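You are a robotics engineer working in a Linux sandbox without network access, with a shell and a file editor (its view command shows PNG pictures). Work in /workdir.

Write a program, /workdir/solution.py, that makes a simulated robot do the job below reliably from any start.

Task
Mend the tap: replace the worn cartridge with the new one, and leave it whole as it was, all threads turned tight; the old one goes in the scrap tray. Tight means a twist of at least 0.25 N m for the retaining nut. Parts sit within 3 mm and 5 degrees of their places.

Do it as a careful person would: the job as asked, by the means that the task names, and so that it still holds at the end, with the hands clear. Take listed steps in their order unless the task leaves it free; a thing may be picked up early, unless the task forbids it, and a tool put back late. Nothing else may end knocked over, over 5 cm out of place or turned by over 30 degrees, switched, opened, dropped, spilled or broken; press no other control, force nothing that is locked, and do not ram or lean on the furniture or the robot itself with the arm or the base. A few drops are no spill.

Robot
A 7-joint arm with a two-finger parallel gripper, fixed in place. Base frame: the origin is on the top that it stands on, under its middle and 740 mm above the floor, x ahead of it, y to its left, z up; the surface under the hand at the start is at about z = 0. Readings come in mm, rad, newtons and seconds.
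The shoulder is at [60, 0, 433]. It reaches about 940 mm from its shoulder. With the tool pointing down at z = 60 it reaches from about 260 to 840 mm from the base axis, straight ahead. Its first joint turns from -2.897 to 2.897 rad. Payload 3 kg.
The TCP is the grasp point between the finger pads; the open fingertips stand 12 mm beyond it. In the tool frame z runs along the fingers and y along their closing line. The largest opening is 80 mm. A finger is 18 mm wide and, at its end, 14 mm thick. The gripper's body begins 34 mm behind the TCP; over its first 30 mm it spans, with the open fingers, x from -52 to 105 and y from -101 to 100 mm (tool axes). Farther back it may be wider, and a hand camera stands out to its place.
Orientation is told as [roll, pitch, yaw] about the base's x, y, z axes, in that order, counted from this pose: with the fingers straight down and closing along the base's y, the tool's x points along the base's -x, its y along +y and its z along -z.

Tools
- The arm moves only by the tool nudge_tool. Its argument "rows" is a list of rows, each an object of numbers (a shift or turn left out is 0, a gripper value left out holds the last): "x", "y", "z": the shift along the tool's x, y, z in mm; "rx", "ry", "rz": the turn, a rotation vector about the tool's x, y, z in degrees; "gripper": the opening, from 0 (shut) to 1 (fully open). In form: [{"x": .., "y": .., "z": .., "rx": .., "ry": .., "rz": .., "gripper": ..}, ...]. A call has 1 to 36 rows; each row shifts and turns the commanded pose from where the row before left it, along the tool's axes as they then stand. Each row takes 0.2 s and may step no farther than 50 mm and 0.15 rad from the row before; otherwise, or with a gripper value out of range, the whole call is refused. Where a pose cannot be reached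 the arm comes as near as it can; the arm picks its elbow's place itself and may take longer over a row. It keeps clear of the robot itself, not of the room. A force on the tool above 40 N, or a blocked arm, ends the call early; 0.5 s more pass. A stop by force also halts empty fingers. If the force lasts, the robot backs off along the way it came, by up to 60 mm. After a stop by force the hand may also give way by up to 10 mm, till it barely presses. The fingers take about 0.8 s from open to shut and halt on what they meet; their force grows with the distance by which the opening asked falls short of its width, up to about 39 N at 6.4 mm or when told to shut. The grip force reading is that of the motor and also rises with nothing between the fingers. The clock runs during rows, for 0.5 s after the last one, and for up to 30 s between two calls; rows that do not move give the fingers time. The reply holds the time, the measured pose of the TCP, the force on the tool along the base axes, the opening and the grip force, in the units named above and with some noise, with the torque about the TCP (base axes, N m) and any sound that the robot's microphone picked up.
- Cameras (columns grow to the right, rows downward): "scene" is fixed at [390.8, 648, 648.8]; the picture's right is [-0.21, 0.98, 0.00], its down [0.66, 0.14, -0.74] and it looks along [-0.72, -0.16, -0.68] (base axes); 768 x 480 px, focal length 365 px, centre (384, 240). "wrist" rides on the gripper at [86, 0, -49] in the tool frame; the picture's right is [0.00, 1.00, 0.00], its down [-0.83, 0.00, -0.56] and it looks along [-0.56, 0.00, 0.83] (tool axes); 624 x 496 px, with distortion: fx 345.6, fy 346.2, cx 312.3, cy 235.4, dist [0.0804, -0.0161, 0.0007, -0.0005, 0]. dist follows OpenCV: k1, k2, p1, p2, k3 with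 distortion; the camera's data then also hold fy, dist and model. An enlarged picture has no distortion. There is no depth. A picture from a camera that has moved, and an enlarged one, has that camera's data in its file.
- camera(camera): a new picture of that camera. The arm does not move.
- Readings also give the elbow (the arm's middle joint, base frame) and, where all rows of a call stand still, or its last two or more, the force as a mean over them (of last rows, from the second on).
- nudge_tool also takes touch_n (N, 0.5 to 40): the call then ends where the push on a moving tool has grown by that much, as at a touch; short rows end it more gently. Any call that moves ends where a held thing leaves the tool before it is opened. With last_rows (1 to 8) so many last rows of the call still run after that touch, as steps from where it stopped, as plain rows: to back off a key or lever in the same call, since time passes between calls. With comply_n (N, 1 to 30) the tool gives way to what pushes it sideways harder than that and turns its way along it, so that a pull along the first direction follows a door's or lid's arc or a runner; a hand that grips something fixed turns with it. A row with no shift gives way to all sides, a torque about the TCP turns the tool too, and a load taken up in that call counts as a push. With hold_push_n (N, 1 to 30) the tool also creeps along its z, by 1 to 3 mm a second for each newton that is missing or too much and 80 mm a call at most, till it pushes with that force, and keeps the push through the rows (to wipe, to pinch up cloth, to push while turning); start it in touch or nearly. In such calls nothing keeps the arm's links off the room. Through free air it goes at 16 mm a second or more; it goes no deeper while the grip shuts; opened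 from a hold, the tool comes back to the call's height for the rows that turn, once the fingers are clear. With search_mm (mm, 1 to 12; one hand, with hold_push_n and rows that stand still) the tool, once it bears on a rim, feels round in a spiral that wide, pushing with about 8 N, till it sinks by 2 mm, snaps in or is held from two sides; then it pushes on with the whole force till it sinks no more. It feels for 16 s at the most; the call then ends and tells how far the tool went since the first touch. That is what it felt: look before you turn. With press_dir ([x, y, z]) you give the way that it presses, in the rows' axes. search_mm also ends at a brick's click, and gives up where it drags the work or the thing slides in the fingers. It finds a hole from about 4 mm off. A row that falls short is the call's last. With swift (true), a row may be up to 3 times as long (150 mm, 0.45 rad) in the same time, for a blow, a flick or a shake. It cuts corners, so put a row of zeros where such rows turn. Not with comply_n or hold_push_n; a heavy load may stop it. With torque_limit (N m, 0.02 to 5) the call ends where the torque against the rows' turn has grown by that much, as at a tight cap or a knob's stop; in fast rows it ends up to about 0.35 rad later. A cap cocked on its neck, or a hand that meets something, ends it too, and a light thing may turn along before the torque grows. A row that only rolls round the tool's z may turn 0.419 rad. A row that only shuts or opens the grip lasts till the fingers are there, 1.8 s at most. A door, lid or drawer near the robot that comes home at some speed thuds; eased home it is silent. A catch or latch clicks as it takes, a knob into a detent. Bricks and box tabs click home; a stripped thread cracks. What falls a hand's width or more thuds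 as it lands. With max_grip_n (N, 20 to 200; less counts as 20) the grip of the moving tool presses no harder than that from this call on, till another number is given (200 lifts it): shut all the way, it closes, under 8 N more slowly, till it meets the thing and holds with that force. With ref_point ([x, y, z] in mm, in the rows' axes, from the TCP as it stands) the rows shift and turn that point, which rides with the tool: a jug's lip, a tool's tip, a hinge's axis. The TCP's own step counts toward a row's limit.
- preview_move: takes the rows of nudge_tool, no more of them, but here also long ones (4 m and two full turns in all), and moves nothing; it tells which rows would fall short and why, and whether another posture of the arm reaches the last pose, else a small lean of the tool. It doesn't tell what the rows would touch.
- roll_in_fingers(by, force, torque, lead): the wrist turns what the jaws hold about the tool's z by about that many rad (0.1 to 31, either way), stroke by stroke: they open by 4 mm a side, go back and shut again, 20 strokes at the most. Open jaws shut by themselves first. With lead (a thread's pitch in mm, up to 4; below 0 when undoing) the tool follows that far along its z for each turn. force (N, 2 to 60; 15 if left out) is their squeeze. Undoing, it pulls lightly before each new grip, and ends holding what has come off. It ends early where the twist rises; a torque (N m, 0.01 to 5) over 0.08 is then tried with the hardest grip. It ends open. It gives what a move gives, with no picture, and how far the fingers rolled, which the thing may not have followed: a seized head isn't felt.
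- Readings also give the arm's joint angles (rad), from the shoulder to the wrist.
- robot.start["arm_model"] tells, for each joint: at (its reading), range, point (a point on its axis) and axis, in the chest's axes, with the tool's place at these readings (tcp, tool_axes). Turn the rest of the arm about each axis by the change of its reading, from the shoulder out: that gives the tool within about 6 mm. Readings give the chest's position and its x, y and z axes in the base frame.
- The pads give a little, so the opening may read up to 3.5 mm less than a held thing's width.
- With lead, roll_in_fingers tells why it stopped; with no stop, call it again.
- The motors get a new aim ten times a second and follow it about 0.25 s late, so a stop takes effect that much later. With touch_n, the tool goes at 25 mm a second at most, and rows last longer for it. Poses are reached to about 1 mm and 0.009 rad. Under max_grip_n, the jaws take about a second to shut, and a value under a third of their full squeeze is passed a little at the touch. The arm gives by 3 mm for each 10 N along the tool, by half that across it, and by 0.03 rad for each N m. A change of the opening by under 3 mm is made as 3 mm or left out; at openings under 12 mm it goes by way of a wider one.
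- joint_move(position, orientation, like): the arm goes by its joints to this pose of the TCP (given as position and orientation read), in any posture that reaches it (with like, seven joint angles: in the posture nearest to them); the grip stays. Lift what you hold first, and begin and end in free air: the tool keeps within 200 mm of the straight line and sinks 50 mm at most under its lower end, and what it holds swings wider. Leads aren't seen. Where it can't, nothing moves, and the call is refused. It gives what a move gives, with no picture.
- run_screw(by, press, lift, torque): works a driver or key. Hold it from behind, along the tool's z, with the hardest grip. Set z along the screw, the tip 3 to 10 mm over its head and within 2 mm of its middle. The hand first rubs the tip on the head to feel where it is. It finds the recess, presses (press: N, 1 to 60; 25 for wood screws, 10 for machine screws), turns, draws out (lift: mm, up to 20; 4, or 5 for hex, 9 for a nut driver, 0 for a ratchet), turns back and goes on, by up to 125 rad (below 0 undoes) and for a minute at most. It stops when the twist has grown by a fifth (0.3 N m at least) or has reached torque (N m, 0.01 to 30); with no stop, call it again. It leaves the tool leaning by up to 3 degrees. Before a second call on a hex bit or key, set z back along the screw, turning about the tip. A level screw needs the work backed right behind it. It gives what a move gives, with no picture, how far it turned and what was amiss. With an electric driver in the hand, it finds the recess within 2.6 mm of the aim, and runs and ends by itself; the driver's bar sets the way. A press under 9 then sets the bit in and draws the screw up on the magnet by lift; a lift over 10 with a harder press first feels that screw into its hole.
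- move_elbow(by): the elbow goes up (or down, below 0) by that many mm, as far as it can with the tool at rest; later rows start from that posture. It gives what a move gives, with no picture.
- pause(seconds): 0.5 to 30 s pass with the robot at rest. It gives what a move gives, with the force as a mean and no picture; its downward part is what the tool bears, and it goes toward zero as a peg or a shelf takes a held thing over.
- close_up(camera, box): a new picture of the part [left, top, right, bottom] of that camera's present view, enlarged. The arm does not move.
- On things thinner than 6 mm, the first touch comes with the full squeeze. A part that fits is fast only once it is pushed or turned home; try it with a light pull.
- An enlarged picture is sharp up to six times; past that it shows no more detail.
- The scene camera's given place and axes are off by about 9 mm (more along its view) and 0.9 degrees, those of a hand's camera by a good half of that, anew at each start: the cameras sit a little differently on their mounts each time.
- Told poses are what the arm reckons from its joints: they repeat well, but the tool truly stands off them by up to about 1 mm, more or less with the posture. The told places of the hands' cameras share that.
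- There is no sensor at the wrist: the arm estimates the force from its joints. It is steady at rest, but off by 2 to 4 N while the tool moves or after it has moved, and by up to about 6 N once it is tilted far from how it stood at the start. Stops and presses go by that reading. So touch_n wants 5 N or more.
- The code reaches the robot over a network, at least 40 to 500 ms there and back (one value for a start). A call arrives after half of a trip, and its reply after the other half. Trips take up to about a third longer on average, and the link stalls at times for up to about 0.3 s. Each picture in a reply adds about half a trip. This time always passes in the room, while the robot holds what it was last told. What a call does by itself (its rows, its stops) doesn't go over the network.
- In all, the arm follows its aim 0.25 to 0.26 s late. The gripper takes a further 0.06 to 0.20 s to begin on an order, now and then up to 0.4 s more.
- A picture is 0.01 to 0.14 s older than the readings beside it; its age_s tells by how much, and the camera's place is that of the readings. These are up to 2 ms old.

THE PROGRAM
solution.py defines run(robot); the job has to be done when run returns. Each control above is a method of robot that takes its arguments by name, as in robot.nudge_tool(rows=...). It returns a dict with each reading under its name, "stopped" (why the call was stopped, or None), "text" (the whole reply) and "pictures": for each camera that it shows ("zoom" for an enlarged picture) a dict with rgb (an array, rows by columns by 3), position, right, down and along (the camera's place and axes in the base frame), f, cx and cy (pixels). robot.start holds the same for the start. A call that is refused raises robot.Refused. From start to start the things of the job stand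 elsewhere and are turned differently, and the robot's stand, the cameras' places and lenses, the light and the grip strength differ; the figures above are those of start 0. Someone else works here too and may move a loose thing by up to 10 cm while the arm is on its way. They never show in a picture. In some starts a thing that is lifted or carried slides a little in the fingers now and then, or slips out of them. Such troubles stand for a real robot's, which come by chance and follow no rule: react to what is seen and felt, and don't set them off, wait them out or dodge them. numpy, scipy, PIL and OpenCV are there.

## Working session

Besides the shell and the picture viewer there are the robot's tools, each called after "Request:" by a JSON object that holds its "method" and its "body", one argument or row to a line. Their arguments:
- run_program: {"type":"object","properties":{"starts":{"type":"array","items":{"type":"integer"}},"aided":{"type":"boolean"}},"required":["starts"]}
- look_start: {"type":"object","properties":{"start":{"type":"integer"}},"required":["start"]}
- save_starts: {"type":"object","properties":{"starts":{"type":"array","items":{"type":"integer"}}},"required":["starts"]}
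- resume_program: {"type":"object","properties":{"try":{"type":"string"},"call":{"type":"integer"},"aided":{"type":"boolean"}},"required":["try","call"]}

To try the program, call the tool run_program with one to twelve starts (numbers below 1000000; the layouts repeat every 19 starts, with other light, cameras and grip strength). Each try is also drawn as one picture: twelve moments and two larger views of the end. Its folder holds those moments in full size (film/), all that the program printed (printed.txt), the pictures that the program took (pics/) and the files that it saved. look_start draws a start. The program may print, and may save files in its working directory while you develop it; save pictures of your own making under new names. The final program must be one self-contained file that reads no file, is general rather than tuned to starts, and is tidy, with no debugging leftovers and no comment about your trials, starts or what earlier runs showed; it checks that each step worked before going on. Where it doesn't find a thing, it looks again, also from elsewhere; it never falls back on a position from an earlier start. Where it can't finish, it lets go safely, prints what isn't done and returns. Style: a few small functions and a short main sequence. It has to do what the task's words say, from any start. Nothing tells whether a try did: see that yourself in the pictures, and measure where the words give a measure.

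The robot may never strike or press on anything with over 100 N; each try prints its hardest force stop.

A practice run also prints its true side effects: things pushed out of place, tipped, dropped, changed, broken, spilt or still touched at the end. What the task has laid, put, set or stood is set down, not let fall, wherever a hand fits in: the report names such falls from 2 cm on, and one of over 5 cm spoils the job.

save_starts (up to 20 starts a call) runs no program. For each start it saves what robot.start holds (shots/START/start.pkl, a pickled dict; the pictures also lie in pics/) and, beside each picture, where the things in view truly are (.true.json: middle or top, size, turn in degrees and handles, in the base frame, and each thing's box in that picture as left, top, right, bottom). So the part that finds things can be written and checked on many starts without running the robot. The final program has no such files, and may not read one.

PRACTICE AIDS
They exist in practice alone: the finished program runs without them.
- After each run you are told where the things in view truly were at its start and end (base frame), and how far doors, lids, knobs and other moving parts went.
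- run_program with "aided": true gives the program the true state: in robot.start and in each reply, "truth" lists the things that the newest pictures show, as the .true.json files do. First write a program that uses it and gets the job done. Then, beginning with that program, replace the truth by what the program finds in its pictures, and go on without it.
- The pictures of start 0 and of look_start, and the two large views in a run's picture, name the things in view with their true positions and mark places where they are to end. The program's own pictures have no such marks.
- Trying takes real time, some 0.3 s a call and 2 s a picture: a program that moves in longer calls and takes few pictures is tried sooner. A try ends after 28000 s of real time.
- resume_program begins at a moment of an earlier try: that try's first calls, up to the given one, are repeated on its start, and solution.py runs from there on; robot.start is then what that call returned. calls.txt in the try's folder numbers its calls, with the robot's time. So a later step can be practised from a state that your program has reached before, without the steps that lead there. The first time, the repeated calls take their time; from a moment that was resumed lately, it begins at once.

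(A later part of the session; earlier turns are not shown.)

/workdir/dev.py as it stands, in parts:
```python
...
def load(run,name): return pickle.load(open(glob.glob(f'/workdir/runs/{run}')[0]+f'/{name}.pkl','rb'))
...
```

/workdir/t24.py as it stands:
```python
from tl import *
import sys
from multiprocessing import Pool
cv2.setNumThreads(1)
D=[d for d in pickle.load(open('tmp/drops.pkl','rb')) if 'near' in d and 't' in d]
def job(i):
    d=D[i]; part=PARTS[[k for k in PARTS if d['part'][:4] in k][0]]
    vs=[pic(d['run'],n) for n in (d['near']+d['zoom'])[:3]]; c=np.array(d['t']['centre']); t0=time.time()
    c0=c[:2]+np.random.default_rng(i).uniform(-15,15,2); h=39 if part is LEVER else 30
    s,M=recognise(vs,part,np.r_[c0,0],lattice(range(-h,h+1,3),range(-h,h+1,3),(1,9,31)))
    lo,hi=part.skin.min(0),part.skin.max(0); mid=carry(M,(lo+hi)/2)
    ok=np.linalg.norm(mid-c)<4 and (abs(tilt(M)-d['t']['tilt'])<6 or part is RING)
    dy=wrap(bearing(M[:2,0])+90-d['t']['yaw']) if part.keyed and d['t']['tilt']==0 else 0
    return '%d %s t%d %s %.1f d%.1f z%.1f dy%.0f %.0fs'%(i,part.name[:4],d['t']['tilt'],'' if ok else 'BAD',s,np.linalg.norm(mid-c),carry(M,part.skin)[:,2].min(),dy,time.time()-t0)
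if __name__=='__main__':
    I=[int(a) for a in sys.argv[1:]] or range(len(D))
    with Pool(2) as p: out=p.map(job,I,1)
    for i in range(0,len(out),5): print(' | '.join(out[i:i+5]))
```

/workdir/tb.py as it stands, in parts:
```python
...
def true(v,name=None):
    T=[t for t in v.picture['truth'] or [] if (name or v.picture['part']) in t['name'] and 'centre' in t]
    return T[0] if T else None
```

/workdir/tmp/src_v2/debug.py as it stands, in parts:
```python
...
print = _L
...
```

```bash
cd /workdir; cat src/e_job.py src/debug.py
```

```text
# ---------------------------------------------------------------- locating parts

FITS = 1.8      # least agreement of a part that is really there


def close_look(hand, part, matrix):
    return hand.look(carry(matrix, [0, 0, part.height / 2]), 45)


def scan(view, part, pose, half):
    """Scores and frames of the likeliest places of a part within half mm of a pose, turned as it is."""
    grid = level_grid([0, 0, 0], half, 2)
    frames = frame(pose + np.pad(grid, ((0, 0), (0, 0), (0, 3))).reshape(-1, 6))
    score = agreement(view, view.edges(1.2 * view.scale(pose[:3])), part, frames).mean(1).reshape(grid.shape[:2])
    return [(score[row, column], frames[row * len(grid) + column]) for row, column in peaks(score, 9, .4)[:3]]


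def sight_standing(hand, part, pose):
    """The pose of a part that stands within 120 mm of pose, or None."""
    view = hand.look(raised(pose, part.height / 2)[:3], 125)
    if part is LEVER:
        dots = find_dots(view, raised(pose, LEVER.dots[0][2])[:3], 120)
        guesses = [] if dots is None else [frame(posed([*dots.mean(0)[:2], pose[2]], bearing(dots[1] - dots[0]) - 90))]
    else:
        guesses = [matrix for _, matrix in scan(view, replace(part, boxes=()), pose, 120)]
    for guess in sorted(guesses, key=lambda matrix: np.linalg.norm(matrix[:2, 3] - pose[:2]) > 10):
        matrix, score = fit(close_look(hand, part, guess), replace(part, boxes=()), guess, guess,
                            [5, 5, 0, 5 * (part is LEVER), 0, 0])
        if score > FITS + .5:
            return pose_of(matrix, 0)
    return None


def sight_lying(hand, part, pose):
    """The pose of a cartridge that lies on its side with its body at pose, or None."""
    middle, barrel = raised(pose, part.radius)[:3], replace(part, boxes=())
    view = hand.look(middle, 75)
    guesses = [guess for way in range(0, 360, 12)
               for guess in scan(view, barrel, posed(middle - [*20 * heading(way), 0], way, 90), 14)]
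    for _, guess in sorted(guesses, key=lambda guess: -guess[0])[:3]:
        matrix, score = fit(view, barrel, guess, frame(posed(carry(guess, [0, 0, 25]), bearing(guess[:2, 2]))),
                            [4, 4, 2, 12, 0, 6])
        if score > FITS + .5:
            return pose_of(matrix, 0)
    return None


def watch(hand, place, turn):
    """Go to where the camera has a place in the middle of its view."""
    yaw = polar(place)[1] + turn
    pose = polar(posed([*place[:2] - 40 * heading(yaw), HIGH], yaw))
    hand.travel(cartesian(np.r_[np.clip(pose[0], 320, 740), pose[1:]]))


def locate(bench, part):
    """Find a loose part, looking from several sides of where it was."""
    hand = bench.hand
    for turn in (0, 90, 180, -90, 45, 135):
        watch(hand, bench.places[part], turn)
        bench.follow_cartridge(hand.look())
        last = posed([*bench.places[part][:2], bench.ground(bench.places[part])], bench.places[part][3])
        pose = sight_standing(hand, part, last)
        if pose is None and part is NEW:
            pose = sight_lying(hand, part, last)
        if pose is not None:
            bench.places[part] = pose
            return pose
    raise Trouble(f"the {part.name} was not found")


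def find_rib(hand, pose):
    """The pose of the standing new cartridge, turned the way that its stem and its rib show from two sides."""
    frames, votes = frame([posed(pose[:3], yaw) for yaw in range(0, 360, 3)]), 0
    for turn in (0, 140):
        watch(hand, pose, turn)
        view = close_look(hand, NEW, frames[0])
        edges = view.edges(max(1, .35 * view.scale(pose[:3])))
        frames[:, :3, 3] = fit(view, replace(NEW, boxes=()), frames[0], frames[0], [2, 2, 0, 0, 0, 0])[0][:3, 3]
        votes += np.array([(agreement(view, edges, NEW, matrix[None]) - 1).sum() for matrix in frames])
    return pose_of(frames[np.argmax(votes)], 0)


def height_on_tap(bench, part):
    """How far a part stands above its seat on the tap; infinite if it is not there."""
    bench.hand.travel(posed([*bench.tap[:2], HIGH], polar(bench.tap)[1] + 45))
    home = frame(raised(bench.tap, part.seat))
    matrix, score = fit(close_look(bench.hand, part, home), part, home, home, [.4, .4, 4, 3 * part.keyed, 0, 0])
    return matrix[2, 3] - part.seat if score > FITS - .4 else np.inf


# ---------------------------------------------------------------- taking and putting down

def hover(hand, part, grip):
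    """Open the fingers and bring them over a grip, just clear of the part."""
    hand.fingers(part.width + 18)
    hand.travel(grip)
    hand.reach(within_range(raised(grip, part.height - part.grip + 25)))


def grasp(hand, part, matrix, grip):
    """Come down round a part with this frame and shut the fingers; gives the part's frame in the hand."""
    grip = within_range(grip)
    if hand.line(raised(grip, 3), touch_n=10) or hand.line(grip, touch_n=10):
        raise Trouble(f"the hand met something by the {part.name}")
    hand.shut(part)
    held = np.linalg.inv(hand.frame) @ matrix
    held[1, 3] = 0
    return held


def measure(hand, part, held):
    """The frame of a held part in the hand, as the camera shows it now."""
    view = close_look(hand, part, hand.frame @ held)
    matrix, score = fit(view, part, hand.frame @ held, hand.frame, [3, .5, 7, 6 * part.keyed, .5, 5])
    if score < FITS:
        raise Trouble(f"the {part.name} sits askew in the fingers")
    return np.linalg.inv(hand.frame) @ matrix


def lean_for(held):
    """The lean of the hand that stands a held part upright, or as nearly as the table lets it."""
    return min(np.degrees(np.arctan2(-held[0, 2], held[2, 2])), 60)


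def bringing(held, foot, yaw):
    """The hand's pose with this yaw that brings the foot of a held part to a place."""
    pose = posed([0, 0, 0], yaw, lean_for(held))
    return within_range(np.r_[foot - (frame(pose) @ held)[:3, 3], pose[3:]])


def let_go(hand, part):
    hand.fingers(part.width + 16)
    hand.clear()


def lower(hand, goal):
    """Feel down for the ground that a held part is to meet at goal; gives how much higher it was."""
    hand.reach(raised(goal, 80))
    if not (hand.line(raised(goal, 9), touch_n=8) or hand.line(raised(goal, -8), 1.2, touch_n=5)):
        raise Trouble("there is no ground under the hand")
    return hand.pose[2] - goal[2]


def set_down(bench, part, held, spot, yaw):
    hand = bench.hand
    hand.travel(bringing(held, spot, yaw))
    bench.follow_cartridge(hand.look())
    held = measure(hand, part, held)
    blocked = bench.clearance(part, spot[None], np.array([yaw]), lean_for(held))[0] < -5
    if blocked or lower(hand, bringing(held, spot, yaw)) > 2.5 + 4 * (lean_for(held) > 50):
        bench.shun(spot)
        raise Trouble(f"something is in the way of the {part.name}")
    bench.places[part] = posed(spot, bearing((hand.frame @ held)[:2, 0]))
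    let_go(hand, part)


def park(bench, part, held):
    set_down(bench, part, held, *bench.free_spot(part, lean_for(held)))


def lift(bench, part, pose, centre, yaw, lean=0):
    """Grip a loose part at the height centre on its axis, if it is still at pose, and lift it."""
    hand, matrix = bench.hand, frame(pose)
    hover(hand, part, posed(carry(matrix, [0, 0, centre]), yaw, lean))
    shape = replace(part, boxes=()) if lean else part
    matrix, score = fit(close_look(hand, part, matrix), shape, matrix, frame(posed(pose[:3])), [3, 3, 0, 4 * part.keyed, 0, 0])
    if score < FITS + .4:
        raise Trouble(f"the {part.name} has been moved")
    held = grasp(hand, part, matrix, posed(carry(matrix, [0, 0, centre]), yaw, lean))
    del bench.places[part]
    hand.clear()
    return measure(hand, shape, held)


def pick_up(bench, part):
    """Find a loose part and lift it so that it can go on the tap; gives its frame in the hand."""
    pose = locate(bench, part)
    if np.hypot(*pose[4:]) > 30:
        park(bench, part, lift(bench, part, pose, 31, bearing(-frame(pose)[:2, 2]), -18))
        return pick_up(bench, part)
    if polar(pose)[0] > 745:
        park(bench, part, lift(bench, part, pose, part.grip, polar(pose)[1] + 180, 25))
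        return pick_up(bench, part)
    if part is NEW:
        pose = find_rib(bench.hand, pose)

    def liking(yaws):
        rib_unseen = abs(wrap(yaws + 180 - pose[3])) * (part is NEW)
        return -.08 * rib_unseen - 100 * (wrist_strain(bench.tap, yaws + bench.tap[3] - pose[3]) > 1)

    return lift(bench, part, pose, part.grip, pose[3] if part is LEVER else bench.best_yaw(part, pose, liking))


# ---------------------------------------------------------------- working on the tap

def new_bite(hand, pose):
    """Let go of the nut, turn the empty hand back to pose and grip it again."""
    hand.fingers(NUT.width + 12)
    hand.roll(pose[3] - hand.aim[3])
    hand.line(pose)
    hand.shut(NUT)


def unscrew(hand):
    """Turn the nut off by half turns, until a light pull lifts it."""
    start = hand.aim.copy()
    for stroke in range(1, 16):
        if hand.roll(180):
            raise Trouble("the nut does not turn")
        if stroke >= 8:
            top = hand.aim.copy()
            if not hand.rise(8, 1, touch_n=8):
                return
            hand.line(top)
        new_bite(hand, raised(start, min(stroke, 8) * .75))
    raise Trouble("the nut does not come off")


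def screw_on(hand):
    """Turn the nut down by half turns, until it stands against the twist twice running."""
    start, turned = hand.aim.copy(), 0
    for _ in range(16):
        before, slack = hand.pose[3], hand.twist
        stopped = hand.roll(-180, 22 if turned < 1100 else 4, torque_limit=.4)
        stroke, twist = before - hand.pose[3], hand.twist - slack
        turned += stroke
        print("stroke", stroke, twist, turned)
        if stopped and stroke < 30 and twist > .3:
            return
        new_bite(hand, raised(start, .5 - min(turned / 240, 6)))
    raise Trouble("the nut does not get tight")


def take_off(bench, part):
    """Take a part off the tap; gives its frame in the hand."""
    hand, home = bench.hand, raised(bench.tap, part.seat)
    yaw = bench.tap[3] if part is LEVER else polar(bench.tap)[1] + (-45 if part is NUT else 45)
    grip = posed(raised(home, part.grip)[:3], yaw)
    hover(hand, part, grip)
    held = grasp(hand, part, frame(home), grip)
    if part is NUT:
        unscrew(hand)
    elif hand.rise(14, 2.5):
        raise Trouble(f"the {part.name} does not come off")
    hand.clear()
    return held


def insert(bench, part, held):
    """Lower a held part into its fit on the tap; where it meets the rim, try a little to the side."""
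    hand, rest = bench.hand, part.seat + part.proud

    def pose_at(place, turn=0):
        yaw = polar(bench.tap)[1] + 135 if part is NUT else bench.tap[3] - bearing(held[:2, 0])
        return bringing(held, bench.tap[:3] + place, yaw + turn * part.keyed)

    hand.travel(pose_at([0, 0, 185]))
    held = measure(hand, part, held)
    hand.reach(pose_at([0, 0, 175]))
    for x, y, turn in ((0, 0, 0), (0, 0, 0), (1, 0, 2), (-1, 0, -2), (0, 1, -2), (0, -1, 2), (0, 0, 4), (0, 0, -4)):
        hand.line(pose_at([x, y, part.entry + 12], turn), touch_n=8)
        held = measure(hand, part, held)
        hand.line(pose_at([x, y, part.entry + 7], turn), 2.5, touch_n=8)
        hand.line(pose_at([x, y, part.entry + 3], turn), 2, touch_n=8)
        hand.line(pose_at([x, y, rest - 5], turn), 1.3, touch_n=5)
        short = (hand.frame @ held)[2, 3] - rest
        print(part.name, (x, y, turn), short, (hand.frame @ held)[:2, 3] - bench.tap[:2])
        if short < 2.5:
            return
        hand.rise(part.entry + 12 - rest - short, 5)
    raise Trouble(f"the {part.name} does not go in")


def press_home(hand, part):
    """Press the dome or the lever down with the fingertips till it clicks."""
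    top = part.seat + part.height + 12
    hand.fingers(part.width + 16)
    hand.rise(top + 14 - hand.aim[2])
    hand.fingers(30 if part is DOME else 0)
    hand.rise(-8)
    if not hand.rise(-20, 1, touch_n=27):
        raise Trouble(f"the fingertips missed the {part.name}")
    print(part.name, hand.heard, hand.pose[2] - top)
    hand.clear()


# ---------------------------------------------------------------- the job

def scrap(bench, part, held):
    """Stand a part in the middle of the scrap tray."""
    for turn in (0, 90, 180, -90, 45, 135):
        last = bench.tray
        bench.hand.travel(posed([*last, 300], polar(last)[1] + turn) if polar(last)[0] < 740 else
                          cartesian(posed([740, polar(last)[1], 280], polar(last)[1] + turn)))
        found = bench.patches([bench.hand.look()], "red")
        if found:
            bench.tray = found[0]
            if np.linalg.norm(bench.tray - last) < 12:
                spot = np.r_[bench.tray, TRAY_FLOOR]
                return set_down(bench, part, held, spot, bench.best_yaw(part, spot))
    raise Trouble("the scrap tray was not found")


def refit(bench, part, held):
    """Put a held part back on the tap, make it fast and see that it is home."""
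    hand = bench.hand
    hand.heard = ""
    insert(bench, part, held)
    if part is NUT:
        screw_on(hand)
    if part in (DOME, LEVER):
        press_home(hand, part)
    else:
        let_go(hand, part)
    height = height_on_tap(bench, part)
    print("HEIGHT", part.name, height)
    if abs(height) > (2 if "snap" in hand.heard or part not in (DOME, LEVER) else .7):
        raise Trouble(f"the {part.name} is not home")


def recover(bench, part):
    """Empty the hand after a trouble, and note where the part has got to."""
    hand = bench.hand
    if hand.load:
        hand.fingers(0)
        if hand.gap > 3 and not hand.rise(20, 5, touch_n=12):
            spot, yaw = bench.free_spot(part, 0)
            hand.travel(posed(spot, yaw))
            lower(hand, within_range(posed(spot + [0, 0, 14], yaw)))
        bench.places[part] = posed([*hand.pose[:2], 0], hand.pose[3])
    let_go(hand, part)
    if part in bench.places and np.linalg.norm(bench.places[part][:2] - bench.tap[:2]) < 30:
        if height_on_tap(bench, part) < 10:
            del bench.places[part]


def do(bench, step, part):
    """Take a part from wherever it is and do a step with it, starting afresh after a trouble."""
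    for tries_left in range(5, -1, -1):
        try:
            return step(bench, part, (pick_up if part in bench.places else take_off)(bench, part))
        except Trouble as trouble:
            print("TROUBLE", trouble)
            recover(bench, part)
            if not tries_left:
                raise


def run(robot):
    steps = [(park, LEVER), (park, DOME), (park, RING), (park, NUT), (scrap, WORN),
             (refit, NEW), (refit, NUT), (refit, RING), (refit, DOME), (refit, LEVER)]
    try:
        bench = Bench(Hand(robot))
        while steps:
            do(bench, *steps[0])
            del steps[0]
    except Trouble as trouble:
        print(f"Stopped, as {trouble}. Not done:", ", ".join(f"{step.__name__} the {part.name}" for step, part in steps))


# ================================================================ development wrapper (not in the final file)
import pickle, time, traceback, builtins, inspect, os
np.set_printoptions(precision=2, suppress=True, linewidth=200)
_log = open("log.txt", "w")
_state = dict(n=0, t=0, depth=0, truth={})
def _L(*a):
    builtins.print("%6.1f" % _state["t"], " " * _state["depth"], *a, file=_log, flush=True)
    if a and isinstance(a[0], str) and a[0].startswith(("TROUBLE", "Stopped")): builtins.print(int(_state["t"]), *a)
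print = _L
def _short(v):
    if isinstance(v, Part): return v.name
    if isinstance(v, View): return "pic%d" % v.picture.get("n", -1)
    if isinstance(v, np.ndarray): return ("M" + str(pose_of(v, 0)) if v.shape == (4, 4) else str(v)) if v.size <= 16 else "arr"
    if isinstance(v, (tuple, list)): return "(" + ", ".join(_short(x) for x in v[:6]) + ")"
    if isinstance(v, float): return "%.2f" % v
    return str(v) if isinstance(v, (int, str, bool, type(None), np.bool_)) else "_"
class _Proxy:
    def __init__(s, robot): s.r, s.start, s.Refused = robot, robot.start, robot.Refused
    def __getattr__(s, name):
        def call(**kw):
            r = getattr(s.r, name)(**kw); _state["n"] += 1; _state["t"] = r.get("time_s", _state["t"])
            if "position" in r: _state["last"] = r
            if name == "close_up":
                P = r["pictures"]["zoom"]; P["n"] = _state["n"]; last = _state.get("last", s.start)
                rec = dict(P, rgb=cv2.imencode(".jpg", P["rgb"], [cv2.IMWRITE_JPEG_QUALITY, 97, cv2.IMWRITE_JPEG_SAMPLING_FACTOR, cv2.IMWRITE_JPEG_SAMPLING_FACTOR_444])[1], tcp=last["position"], ori=last["orientation"], gap=last["finger_gap"], truth=r.get("truth"),
                           mount=_state["hand"].mount, aim=_state["hand"].aim, stack=[f.function for f in inspect.stack()[1:6]], part=_state.get("part"))
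                pickle.dump(rec, open("p%d.pkl" % _state["n"], "wb"))
                tr = [t for t in r.get("truth") or [] if "centre" in t and "leaflet" not in t["name"] and _state["truth"].get(t["name"]) != t]
                _state["truth"].update({t["name"]: t for t in tr})
                _L("#%d pic" % _state["n"], *["| %s %s y%d t%d z%s" % (t["name"].split()[-1], t["centre"], t["yaw"], t["tilt"], t["foot_top_z"][0]) for t in tr])
            else:
                o = {k: v for k, v in kw.items() if k != "rows"}
                extra = {k[:25]: str(v)[:90] for k, v in r.items() if k not in ('mean force', 'text', 'time_s', 'position', 'orientation', 'ft_force', 'torque', 'finger_gap', 'gripper_force', 'joint angles', 'elbow', 'chest position', 'chest axes', 'pictures', 'truth', 'stopped', 'arm_model', "joints allow a turn about the tool's z of") and not k.startswith("stop")}
                j = r["joint angles"]; M = np.eye(4); M[:3, :3] = Rotation.from_euler("xyz", r["orientation"]).as_matrix(); M[:3, 3] = r["position"]
                _L("#%d %s%d" % (_state["n"], name[:6], len(kw.get("rows", []))), o or "", pose_of(M, np.degrees(j[0] + j[2] - j[6])).round(1), "F", r["ft_force"], "Tz", r["torque"][2], "gap", r["finger_gap"], "q3 %.1f" % j[2], (r["stopped"] or "")[:110], extra or "")
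            return r
        return call
def _trace(owner, name):
    f = getattr(owner, name) if owner else globals()[name]
    def g(*a, **k):
        for x in a:
            if isinstance(x, Part): _state["part"] = x.name
        quiet = name in ("fit", "find_dots", "free_spot", "best_yaw", "patches")
        head = name + "(" + ", ".join(x for x in map(_short, a[:3] if name == "fit" else a) if x != "_") + ")"
        if not quiet: _L(">", head)
        _state["depth"] += 1
        try: r = f(*a, **k)
        finally: _state["depth"] -= 1
        if quiet or r is not None: _L("<", head if quiet else name, "=", _short(r))
        return r
    setattr(owner, name, g) if owner else globals().__setitem__(name, g)
for _n, _f in list(globals().items()):
    if inspect.isfunction(_f) and not _n.startswith("_") and _n != "print" and (_n in ("fit", "find_dots") or (_f.__code__.co_varnames[:1] in (("hand",), ("bench",)) and _n not in ("close_look", "look_round", "park", "refit", "scrap"))): _trace(None, _n)
for _n in ("free_spot", "best_yaw", "patches"): _trace(Bench, _n)
_init = Hand.__init__
def _init2(s, robot): _state["hand"] = s; _init(s, robot)
Hand.__init__ = _init2
_run = run
def run(robot):
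    try: _run(_Proxy(robot)); builtins.print("returned")
    except Exception as e:
        _L(traceback.format_exc()); builtins.print("FAILED", repr(e), _state.get("part"))
```

```bash
cd /workdir; cat t26.py tb.py tl.py tv.py show.py lg; ls runs
```

```text
from tl import *
class H: pass
def bench_of(run):
    b=Bench.__new__(Bench); b.hand=H(); b.tap=tap(run); b.surveys={}; b.bare=np.zeros(FLOOR_PLAN.shape[:2],bool); b.tried=[]
    vs=[v for n,v in pics(run,'survey')]
    for i in range(0,len(vs),4):
        globals()['look_round']=lambda h,d: vs[i:i+4]; b.survey(i)
    b.trs=b.trays(vs); c=b.cartridges(vs); b.tray=b.trs[0] if b.trs else np.zeros(6); b.places={NEW:frame(posed([*c[0],0]))}; b.vs=vs
    return b
if __name__=='__main__':
  ims=[]
  for run in RUNS+sorted(os.path.basename(r) for r in glob.glob('runs/026*')):
    b=bench_of(run); T=[t for v in b.vs for t in v.picture['truth'] if 'tray' in t['name']][0]; c=T.get('top',T.get('centre'))
    one=[b.trays([v]) for v in b.vs]
    print(run[4:],len(b.trs),(b.tray[:2]-c[:2]).round(),round(wrap(2*(b.tray[3]-T['yaw']))/2),[((o[0][:2]-c[:2]).round().tolist(),round(wrap(2*(o[0][3]-T['yaw']))/2)) for o in one if o])
    if len(ims)<8:
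        P=b.obstacles(None,b.tap+[*(-60*heading(b.tap[3])),0,0,0,0]); im=np.dstack([b.bare*np.uint8(90)]*3).copy()
        S,m=b.free_spots(NUT)
        for p,k in zip(S,m): im[tuple(((p-FLOOR_PLAN[0,0])[:2]/CELL).astype(int))]=(255,np.clip((k-m.max()+15)*17,0,255),0)
        for p in P: im[tuple(((p-FLOOR_PLAN[0,0])[:2]/CELL).astype(int))]=(0,min(255,int(p[2]*1.5)),255)
        i,j=((b.tap[:2]-FLOOR_PLAN[0,0,:2])/CELL).astype(int); ims.append(cv2.resize(cv2.getRectSubPix(im,(160,160),(int(j),int(i))),None,fx=3,fy=3,interpolation=0))
  cv2.imwrite('tmp/a.png',np.vstack([np.hstack(ims[:4]),np.hstack(ims[4:])]))
from tv import *
exec(open('src/c_hand.py').read()); exec(open('src/d_bench.py').read())
def pic(run,n):
    P=pickle.load(open(f'/workdir/runs/{run}/p{n}.pkl','rb')); P['rgb']=cv2.imdecode(P['rgb'],1)
    H=np.eye(4); H[:3,:3]=Rotation.from_euler('xyz',P['ori']).as_matrix(); H[:3,3]=P['tcp']; P['H']=H
    return View(P,P['mount'])
def pics(run,where=None):
    import re
    for n in sorted(int(re.findall(r'p(\d+)\.pkl',f)[0]) for f in glob.glob(f'/workdir/runs/{run}/p*.pkl')):
        v=pic(run,n)
        if where is None or where in v.picture['stack']: yield n,v
PARTS={p.name:p for p in(LEVER,DOME,RING,NUT,WORN,NEW)}
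def true(v,name=None):
    T=[t for t in v.picture['truth'] or [] if (name or v.picture['part']) in t['name'] and 'centre' in t]
    return T[0] if T else None
from tb import *
import os
import re
def nums(s): return np.array([float(x) for x in re.findall(r'-?\d+\.?\d*(?:e-?\d+)?',s)])
def fits(run,name=None):
    """(n, part name, guess pose, result pose, score, time) of each logged fit"""
    out=[]
    for l in open(f'runs/{run}/log.txt'):
        m=re.search(r'fit\(pic(\d+), ([a-z ]+), M\[(.*?)\]\) = \(M\[(.*?)\], (.*?)\)',l)
        if m and (name is None or name in m[2]): out.append((int(m[1]),m[2],nums(m[3]),nums(m[4]),float(m[5]),float(l.split()[0])))
    return out
def tap(run):
    for l in open(f'runs/{run}/log.txt'):
        if '< calibrate' in l: return nums(l.split('=')[1])
def mount(run):
    return [v for n,v in pics(run,'survey')][0].picture['mount']
RUNS=sorted(os.path.basename(r) for r in glob.glob('runs/02[45]_*'))
from dev import *
import time
exec(open('src/a_head.py').read()); exec(open('src/b_vision.py').read())
def mount(s):
    m=np.load(f'/workdir/tmp/m{s}.npy')[:6].copy(); m[:3]+=.9*np.array([0,.564,.826]); return m
def draw(v,part,M,k=1):
    im=cv2.resize(v.rgb[...,::-1].astype(np.uint8),None,fx=k,fy=k)
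    L=strokes(part,carry(np.linalg.inv(M),v.eye[None])[0])
    for p in v.project(carry(M,L.mean(0))): cv2.circle(im,tuple(np.round((p*k+(k-1)/2)*8).astype(int)),8,(0,255,0),-1,cv2.LINE_AA,3)
    return im
import sys,pickle,cv2,numpy as np
# show.py cols width run:n run:n ...
cols,w=int(sys.argv[1]),int(sys.argv[2]); ims=[]; run=None
for a in sys.argv[3:]:
    if ':' in a: run,a=a.split(':')
    P=pickle.load(open(f'/workdir/runs/{run}/p{a}.pkl','rb'))
    im=cv2.cvtColor(cv2.imdecode(P['rgb'],1),cv2.COLOR_RGB2BGR)
    im=cv2.resize(im,(w,int(w*.8)),interpolation=cv2.INTER_AREA); cv2.putText(im,f'{run[4:]}:{a}',(4,14),0,.5,(0,255,255),1); ims.append(im)
while len(ims)%cols: ims.append(ims[0]*0)
cv2.imwrite('/workdir/tmp/a.png',np.vstack([np.hstack(ims[i:i+cols]) for i in range(0,len(ims),cols)]))
#!/bin/sh
# lg RUN FROM_T TO_T [width]
awk -v a=$2 -v b=$3 '$1+0>=a && $1+0<=b' runs/$1/log.txt | sed 's/stopped in row/STOP/; s/the force on the tool changed by as much as was asked.*/touch/; s/; the commanded pose.*//; s/  */ /g; s/retaining //g; s/limiter //g' | cut -c1-${4:-200}
002_start0
003_start0
004_start0
005_start0
006_start0
007_start0
008_start0
009_start0
010_start0
011_start0
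012_start0
013_start0
014_start0
015_start0
016_start0
017_start0
018_start1
018_start10
018_start13
018_start15
018_start17
018_start18
018_start2
018_start3
018_start5
018_start6
018_start7
018_start9
019_start0
019_start11
019_start12
019_start14
019_start16
019_start4
019_start8
020_start0
021_start19
021_start21
021_start26
021_start28
022_start19
022_start21
022_start28
022_start40
022_start41
022_start42
022_start43
022_start44
022_start46
022_start48
022_start49
022_start50
023_start46
024_start19
024_start21
025_start20
025_start22
025_start23
025_start24
025_start25
025_start27
025_start29
025_start30
025_start31
025_start32
025_start33
025_start34
026_start1
026_start10
026_start12
026_start14
026_start15
026_start17
026_start2
026_start4
026_start5
026_start6
026_start7
026_start8
027_start4
```

```bash
cd /workdir; export OMP_NUM_THREADS=1
sed -i 's/^PARTS={p.name:p for p in(LEVER,DOME,RING,NUT,WORN,NEW)}/BYNAME={p.name:p for p in PARTS}/' tb.py; sed -i 's/PARTS\[/BYNAME[/g' t24.py t22.py
sed -i "s/globals()\['look_round'\]=lambda h,d: vs\[i:i+4\]/sys.modules['tb'].look_round=lambda h,d: vs[i:i+4]/; s/^class H: pass/import sys\nclass H: pass/" t26.py; rm -f tmp/a.png; time python3 t26.py 2>&1 | tail -40
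```

```text
start19 1 [-3. -2.] 0 [([-3.0, -2.0], 0), ([-1.0, -0.0], -1)]
start21 1 [-1. -0.] 0 [([-2.0, 1.0], 0), ([-1.0, -0.0], 0)]
start20 1 [-2. -0.] -1 [([-2.0, -0.0], -1), ([-1.0, 0.0], -1)]
start22 1 [1. 2.] 1 [([1.0, 2.0], 1), ([0.0, 1.0], 1)]
start23 1 [-2. -2.] 1 [([-2.0, -2.0], 1), ([-2.0, -2.0], 1), ([1.0, -1.0], 1)]
start24 1 [ 0. -2.] 0 [([1.0, 0.0], 0), ([0.0, -2.0], 0)]
start25 1 [ 0. -1.] 0 [([4.0, -6.0], 12), ([-2.0, 0.0], 0), ([0.0, -1.0], 0)]
start27 1 [-2. -3.] 0 [([-2.0, -2.0], 0), ([-2.0, -3.0], 0), ([-9.0, 11.0], 14)]
start29 1 [-1.  4.] 1 [([-1.0, 4.0], 1), ([-1.0, 2.0], 0)]
start30 1 [-1. -1.] -1 [([-1.0, -1.0], -1), ([0.0, 0.0], -1)]
start31 1 [ 1. -2.] -1 [([6.0, 1.0], 0), ([1.0, -2.0], -1), ([-0.0, 1.0], -2)]
start32 1 [-1. -1.] 0 [([-1.0, 2.0], 0), ([-1.0, -1.0], 0), ([0.0, -0.0], 0)]
start33 1 [-3. -0.] 1 [([3.0, -10.0], 5), ([-3.0, -0.0], 1), ([-1.0, 1.0], 0)]
start34 1 [-2. -1.] -1 [([-1.0, -2.0], -1), ([-1.0, 2.0], -10), ([-2.0, -1.0], -1)]
start1 1 [-3. -2.] 0 [([-3.0, -2.0], 0), ([0.0, -2.0], 0)]
start10 1 [ 0. -1.] -6 [([0.0, 3.0], 0), ([0.0, -1.0], -6)]
start12 1 [-1. -0.] 0 [([8.0, 2.0], 0), ([-1.0, -0.0], 0), ([-1.0, 1.0], 0)]
start14 1 [-0.  1.] 1 [([3.0, -4.0], 0), ([-0.0, 1.0], 1), ([1.0, 1.0], 0)]
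start15 1 [1. 1.] -1 [([1.0, 1.0], -1), ([2.0, 2.0], -10), ([-1.0, 1.0], 0)]
start17 1 [ 1. -0.] 0 [([-1.0, -1.0], 0), ([1.0, -0.0], 0)]
start2 1 [-0.  1.] 0 [([-0.0, 1.0], 0), ([1.0, 0.0], 1)]
start4 1 [-2. -1.] -1 [([-2.0, -2.0], 1), ([-2.0, -1.0], -1), ([-2.0, -0.0], 1)]
start5 1 [ 3. -1.] 0 [([3.0, -1.0], 0), ([3.0, -1.0], 0)]
start6 1 [ 2. -0.] 0 [([7.0, -7.0], 12), ([1.0, 1.0], 0), ([2.0, -0.0], 0)]
start7 1 [ 2. -1.] 0 [([1.0, -1.0], 0), ([2.0, -1.0], 0)]
start8 1 [-1. -1.] 0 [([-0.0, -1.0], 0), ([-1.0, -1.0], 0)]
real	0m16.580s
user	0m16.157s
sys	0m0.463s
```

View /workdir/tmp/a.png

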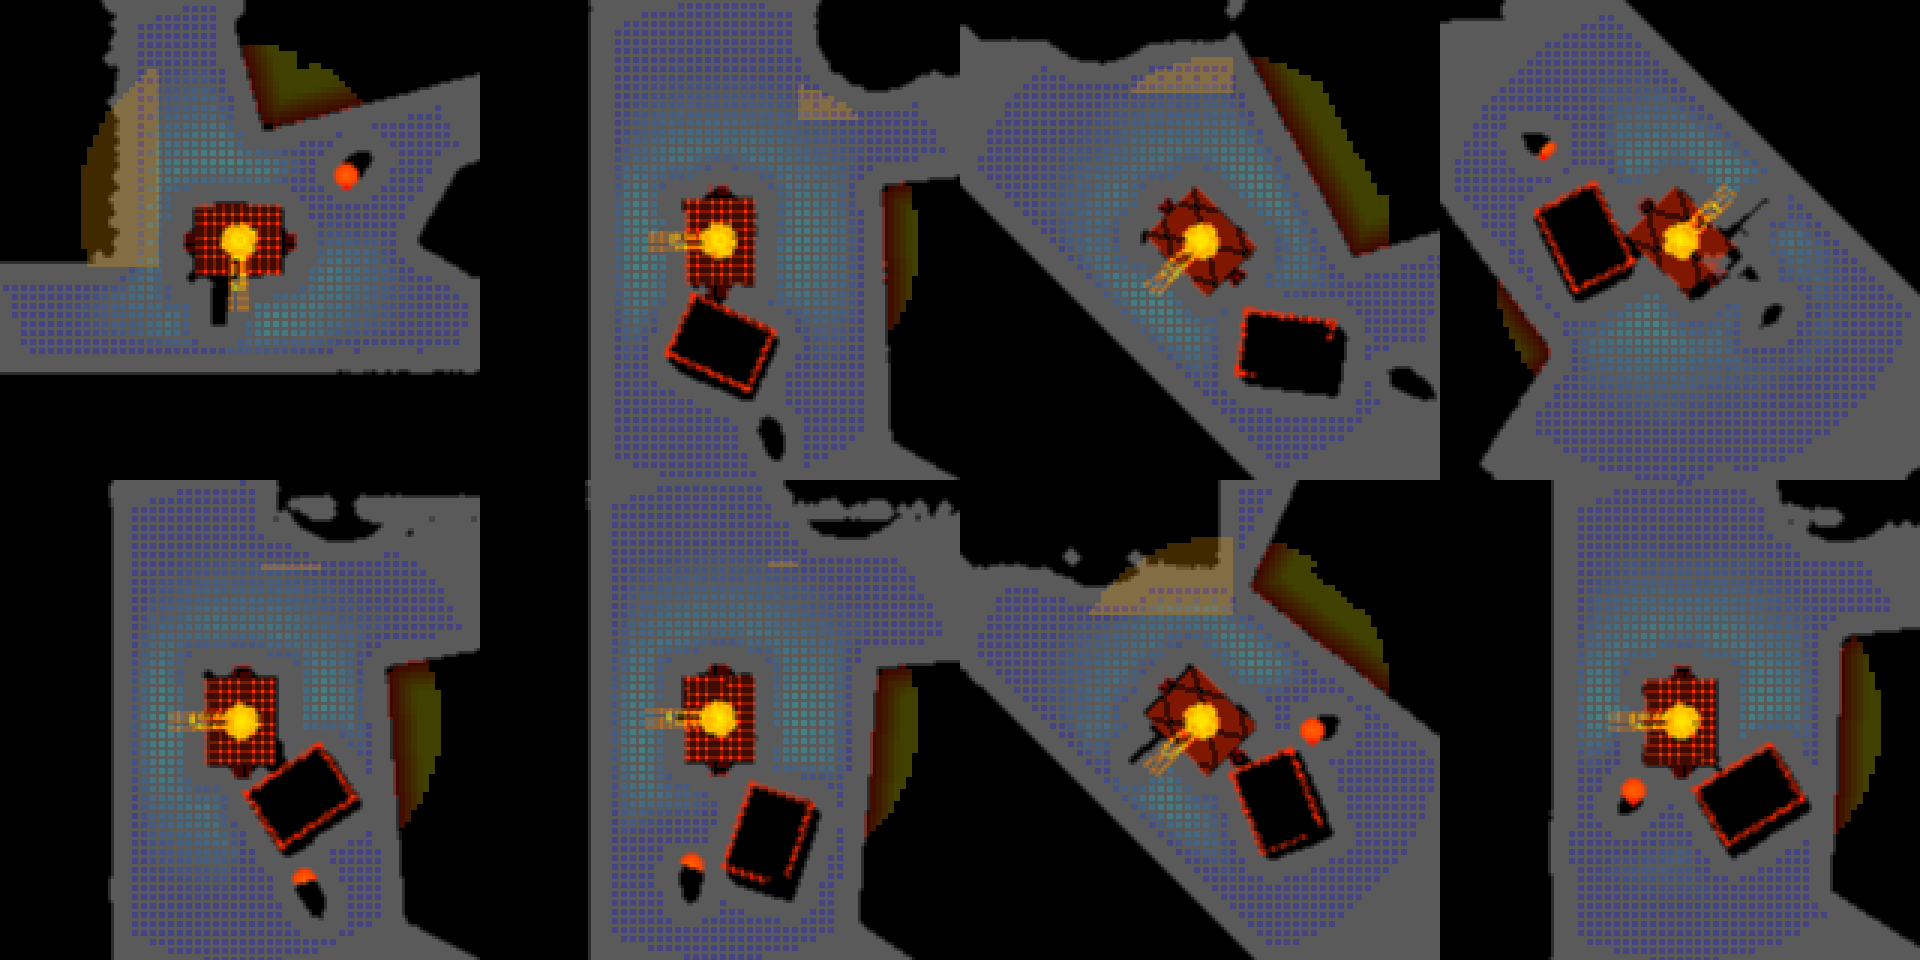

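```bash
cd /workdir; cat exp26.py t24.py; python3 - <<'E'
import pickle
D=pickle.load(open('tmp/drops.pkl','rb'))
import collections
for p in sorted({d['part'] for d in D}):
    print(p,[(round(d['t']['tilt']),round(d['t']['foot_top_z'][0])) for d in D if d['part']==p and d['t']])
E
```

```text
def _exp(robot):
    hand = Hand(robot); bench = Bench(hand)
    rng = np.random.default_rng(int(abs(robot.start["pictures"]["wrist"]["f"]) * 1000))
    key = {LEVER: "lever", DOME: "dome", RING: "ring", NUT: "nut", WORN: "worn", NEW: "new"}
    seen = {}
    def note(v):
        for t in _state["truth"].values(): seen[t["name"]] = t
    for part in (LEVER, DOME, RING, NUT, WORN, NEW):
        try:
            try:
                held = pick_up(bench, part) if part is NEW else take_off(bench, part)
                way = bench.tap[3] + rng.choice([-1, 1]) * rng.uniform(50, 130)
                far = rng.uniform(60, 170)
                pose = posed([*(bench.tap[:2] + far * heading(way)), 235], hand.aim[3])
                if not 300 < polar(pose)[0] < 720: pose[:2] = 2 * bench.tap[:2] - pose[:2]
                hand.travel(pose)
                z = part.grip + (170 if far < 140 else rng.uniform(120, 170))
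                hand.reach(np.r_[hand.aim[:2], z, hand.aim[3:]])
                _L("DROP", part.name, far, z - part.grip)
                hand.load = None
                hand.command(robot.nudge_tool, hand.aim, rows=[{"gripper": 1., "x": float(rng.uniform(-8, 8)), "y": float(rng.uniform(-8, 8)), "ry": float(rng.uniform(-5, 5))}, {"z": -10}, {"z": -10}])
            except Trouble as e:
                _L("SLIP", part.name, e); hand.fingers(80)
            _state["part"] = part.name
            for k in [k for k in _state["truth"] if key[part] in k]: del _state["truth"][k]
            def where():
                T = [t for k, t in _state["truth"].items() if key[part] in k and "centre" in t]
                return np.array(T[0]["centre"], float) if T else None
            def after(): 
                for v in look_round(hand, polar(bench.tap)[1]):
                    c = where()
                    if c is not None:
                        p = v.project(c)
                        if 0 < p[0] < 624 and 0 < p[1] < 496: (lambda: hand.look(c, 75))()
            after()
            c = where(); _L("LIES", part.name, c)
            if c is not None and c[2] > -20 and 250 < polar(c)[0] < 830:
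                def near():
                    for turn in (0, 120):
                        watch(hand, np.r_[c, 0, 0, 0], turn); hand.look(c, 60)
                near()
            if c is not None and c[2] > 100: break
        except Trouble as e:
            _L("TROUBLE", e)
def run(robot):
    try: _exp(_Proxy(robot)); builtins.print("returned")
    except Exception as e:
        _L(traceback.format_exc()); builtins.print("FAILED", repr(e), _state.get("part"))
from tl import *
import sys
from multiprocessing import Pool
cv2.setNumThreads(1)
D=[d for d in pickle.load(open('tmp/drops.pkl','rb')) if 'near' in d and 't' in d]
def job(i):
    d=D[i]; part=BYNAME[[k for k in PARTS if d['part'][:4] in k][0]]
    vs=[pic(d['run'],n) for n in (d['near']+d['zoom'])[:3]]; c=np.array(d['t']['centre']); t0=time.time()
    c0=c[:2]+np.random.default_rng(i).uniform(-15,15,2); h=39 if part is LEVER else 30
    s,M=recognise(vs,part,np.r_[c0,0],lattice(range(-h,h+1,3),range(-h,h+1,3),(1,9,31)))
    lo,hi=part.skin.min(0),part.skin.max(0); mid=carry(M,(lo+hi)/2)
    ok=np.linalg.norm(mid-c)<4 and (abs(tilt(M)-d['t']['tilt'])<6 or part is RING)
    dy=wrap(bearing(M[:2,0])+90-d['t']['yaw']) if part.keyed and d['t']['tilt']==0 else 0
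    return '%d %s t%d %s %.1f d%.1f z%.1f dy%.0f %.0fs'%(i,part.name[:4],d['t']['tilt'],'' if ok else 'BAD',s,np.linalg.norm(mid-c),carry(M,part.skin)[:,2].min(),dy,time.time()-t0)
if __name__=='__main__':
    I=[int(a) for a in sys.argv[1:]] or range(len(D))
    with Pool(2) as p: out=p.map(job,I,1)
    for i in range(0,len(out),5): print(' | '.join(out[i:i+5]))
dome [(0, 0), (0, 0), (0, 0), (0, 0), (180, 0), (0, 0), (0, 0), (0, 0), (0, 0), (180, 0), (180, 4), (0, 0)]
lever [(0, 30), (176, -7), (0, 30), (0, 30), (0, 30), (0, 30), (0, 30), (119, -11), (0, 30), (0, 30), (0, 30), (0, 30)]
limiter ring [(0, 0), (0, 0), (0, 0), (0, 0), (0, 0), (180, 0), (0, 0), (0, 0), (0, 0), (0, 0), (0, 0), (180, 0)]
new cartridge [(0, 0), (17, 2), (0, 0), (0, 0), (90, -7), (0, 0), (0, 0), (0, 0), (0, 0), (90, -6), (90, 0), (0, 0)]Traceback (most recent call last):
  File "<stdin>", line 5, in <module>
KeyError: 't'
```

```bash
cd /workdir; ls shots | head -30 | tr '\n' ' '; python3 - <<'E'
import json,glob
for s in (0,3,7):
    for f in glob.glob(f'shots/{s}/pics/*scene*.true.json'):
        T=json.load(open(f))
        T=T if isinstance(T,list) else T.get('things',T)
        for t in T:
            if s==0 or 'leaf' in t['name'] or 'tap' in t['name']: print(s,{k:v for k,v in t.items() if k!='box'})
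E
```

```text
0 1 10 11 12 13 14 15 16 17 18 2 3 4 5 6 7 8 9 0 {'name': 'new cartridge', 'centre': [-4.0, 545.0, 37.0], 'size': [35.0, 38.0, 74.0], 'yaw': 126.0, 'tilt': 0, 'foot_top_z': [0.0, 74.0]}
0 {'name': 'cover dome', 'centre': [114.0, 360.0, 126.0], 'size': [56.0, 56.0, 44.0], 'yaw': 90.0, 'tilt': 0, 'foot_top_z': [104.0, 149.0]}
0 {'name': 'mixer lever', 'centre': [144.0, 360.0, 167.0], 'size': [45.0, 105.0, 31.0], 'yaw': 90.0, 'tilt': 0, 'foot_top_z': [151.0, 182.0]}
0 {'name': 'scrap tray', 'top': [80.0, 736.0, 4.0], 'size': [144.0, 104.0], 'yaw': -31.0}
0 {'name': 'tap leaflet', 'centre': [-213.0, 575.0, 133.0], 'size': [420.0, 193.0, 265.0], 'yaw': 105.0, 'tilt': 0, 'foot_top_z': [0.0, 265.0]}
3 {'name': 'tap leaflet', 'centre': [512.0, 46.0, 133.0], 'size': [420.0, 193.0, 265.0], 'yaw': -143.0, 'tilt': 0, 'foot_top_z': [0.0, 265.0]}
```

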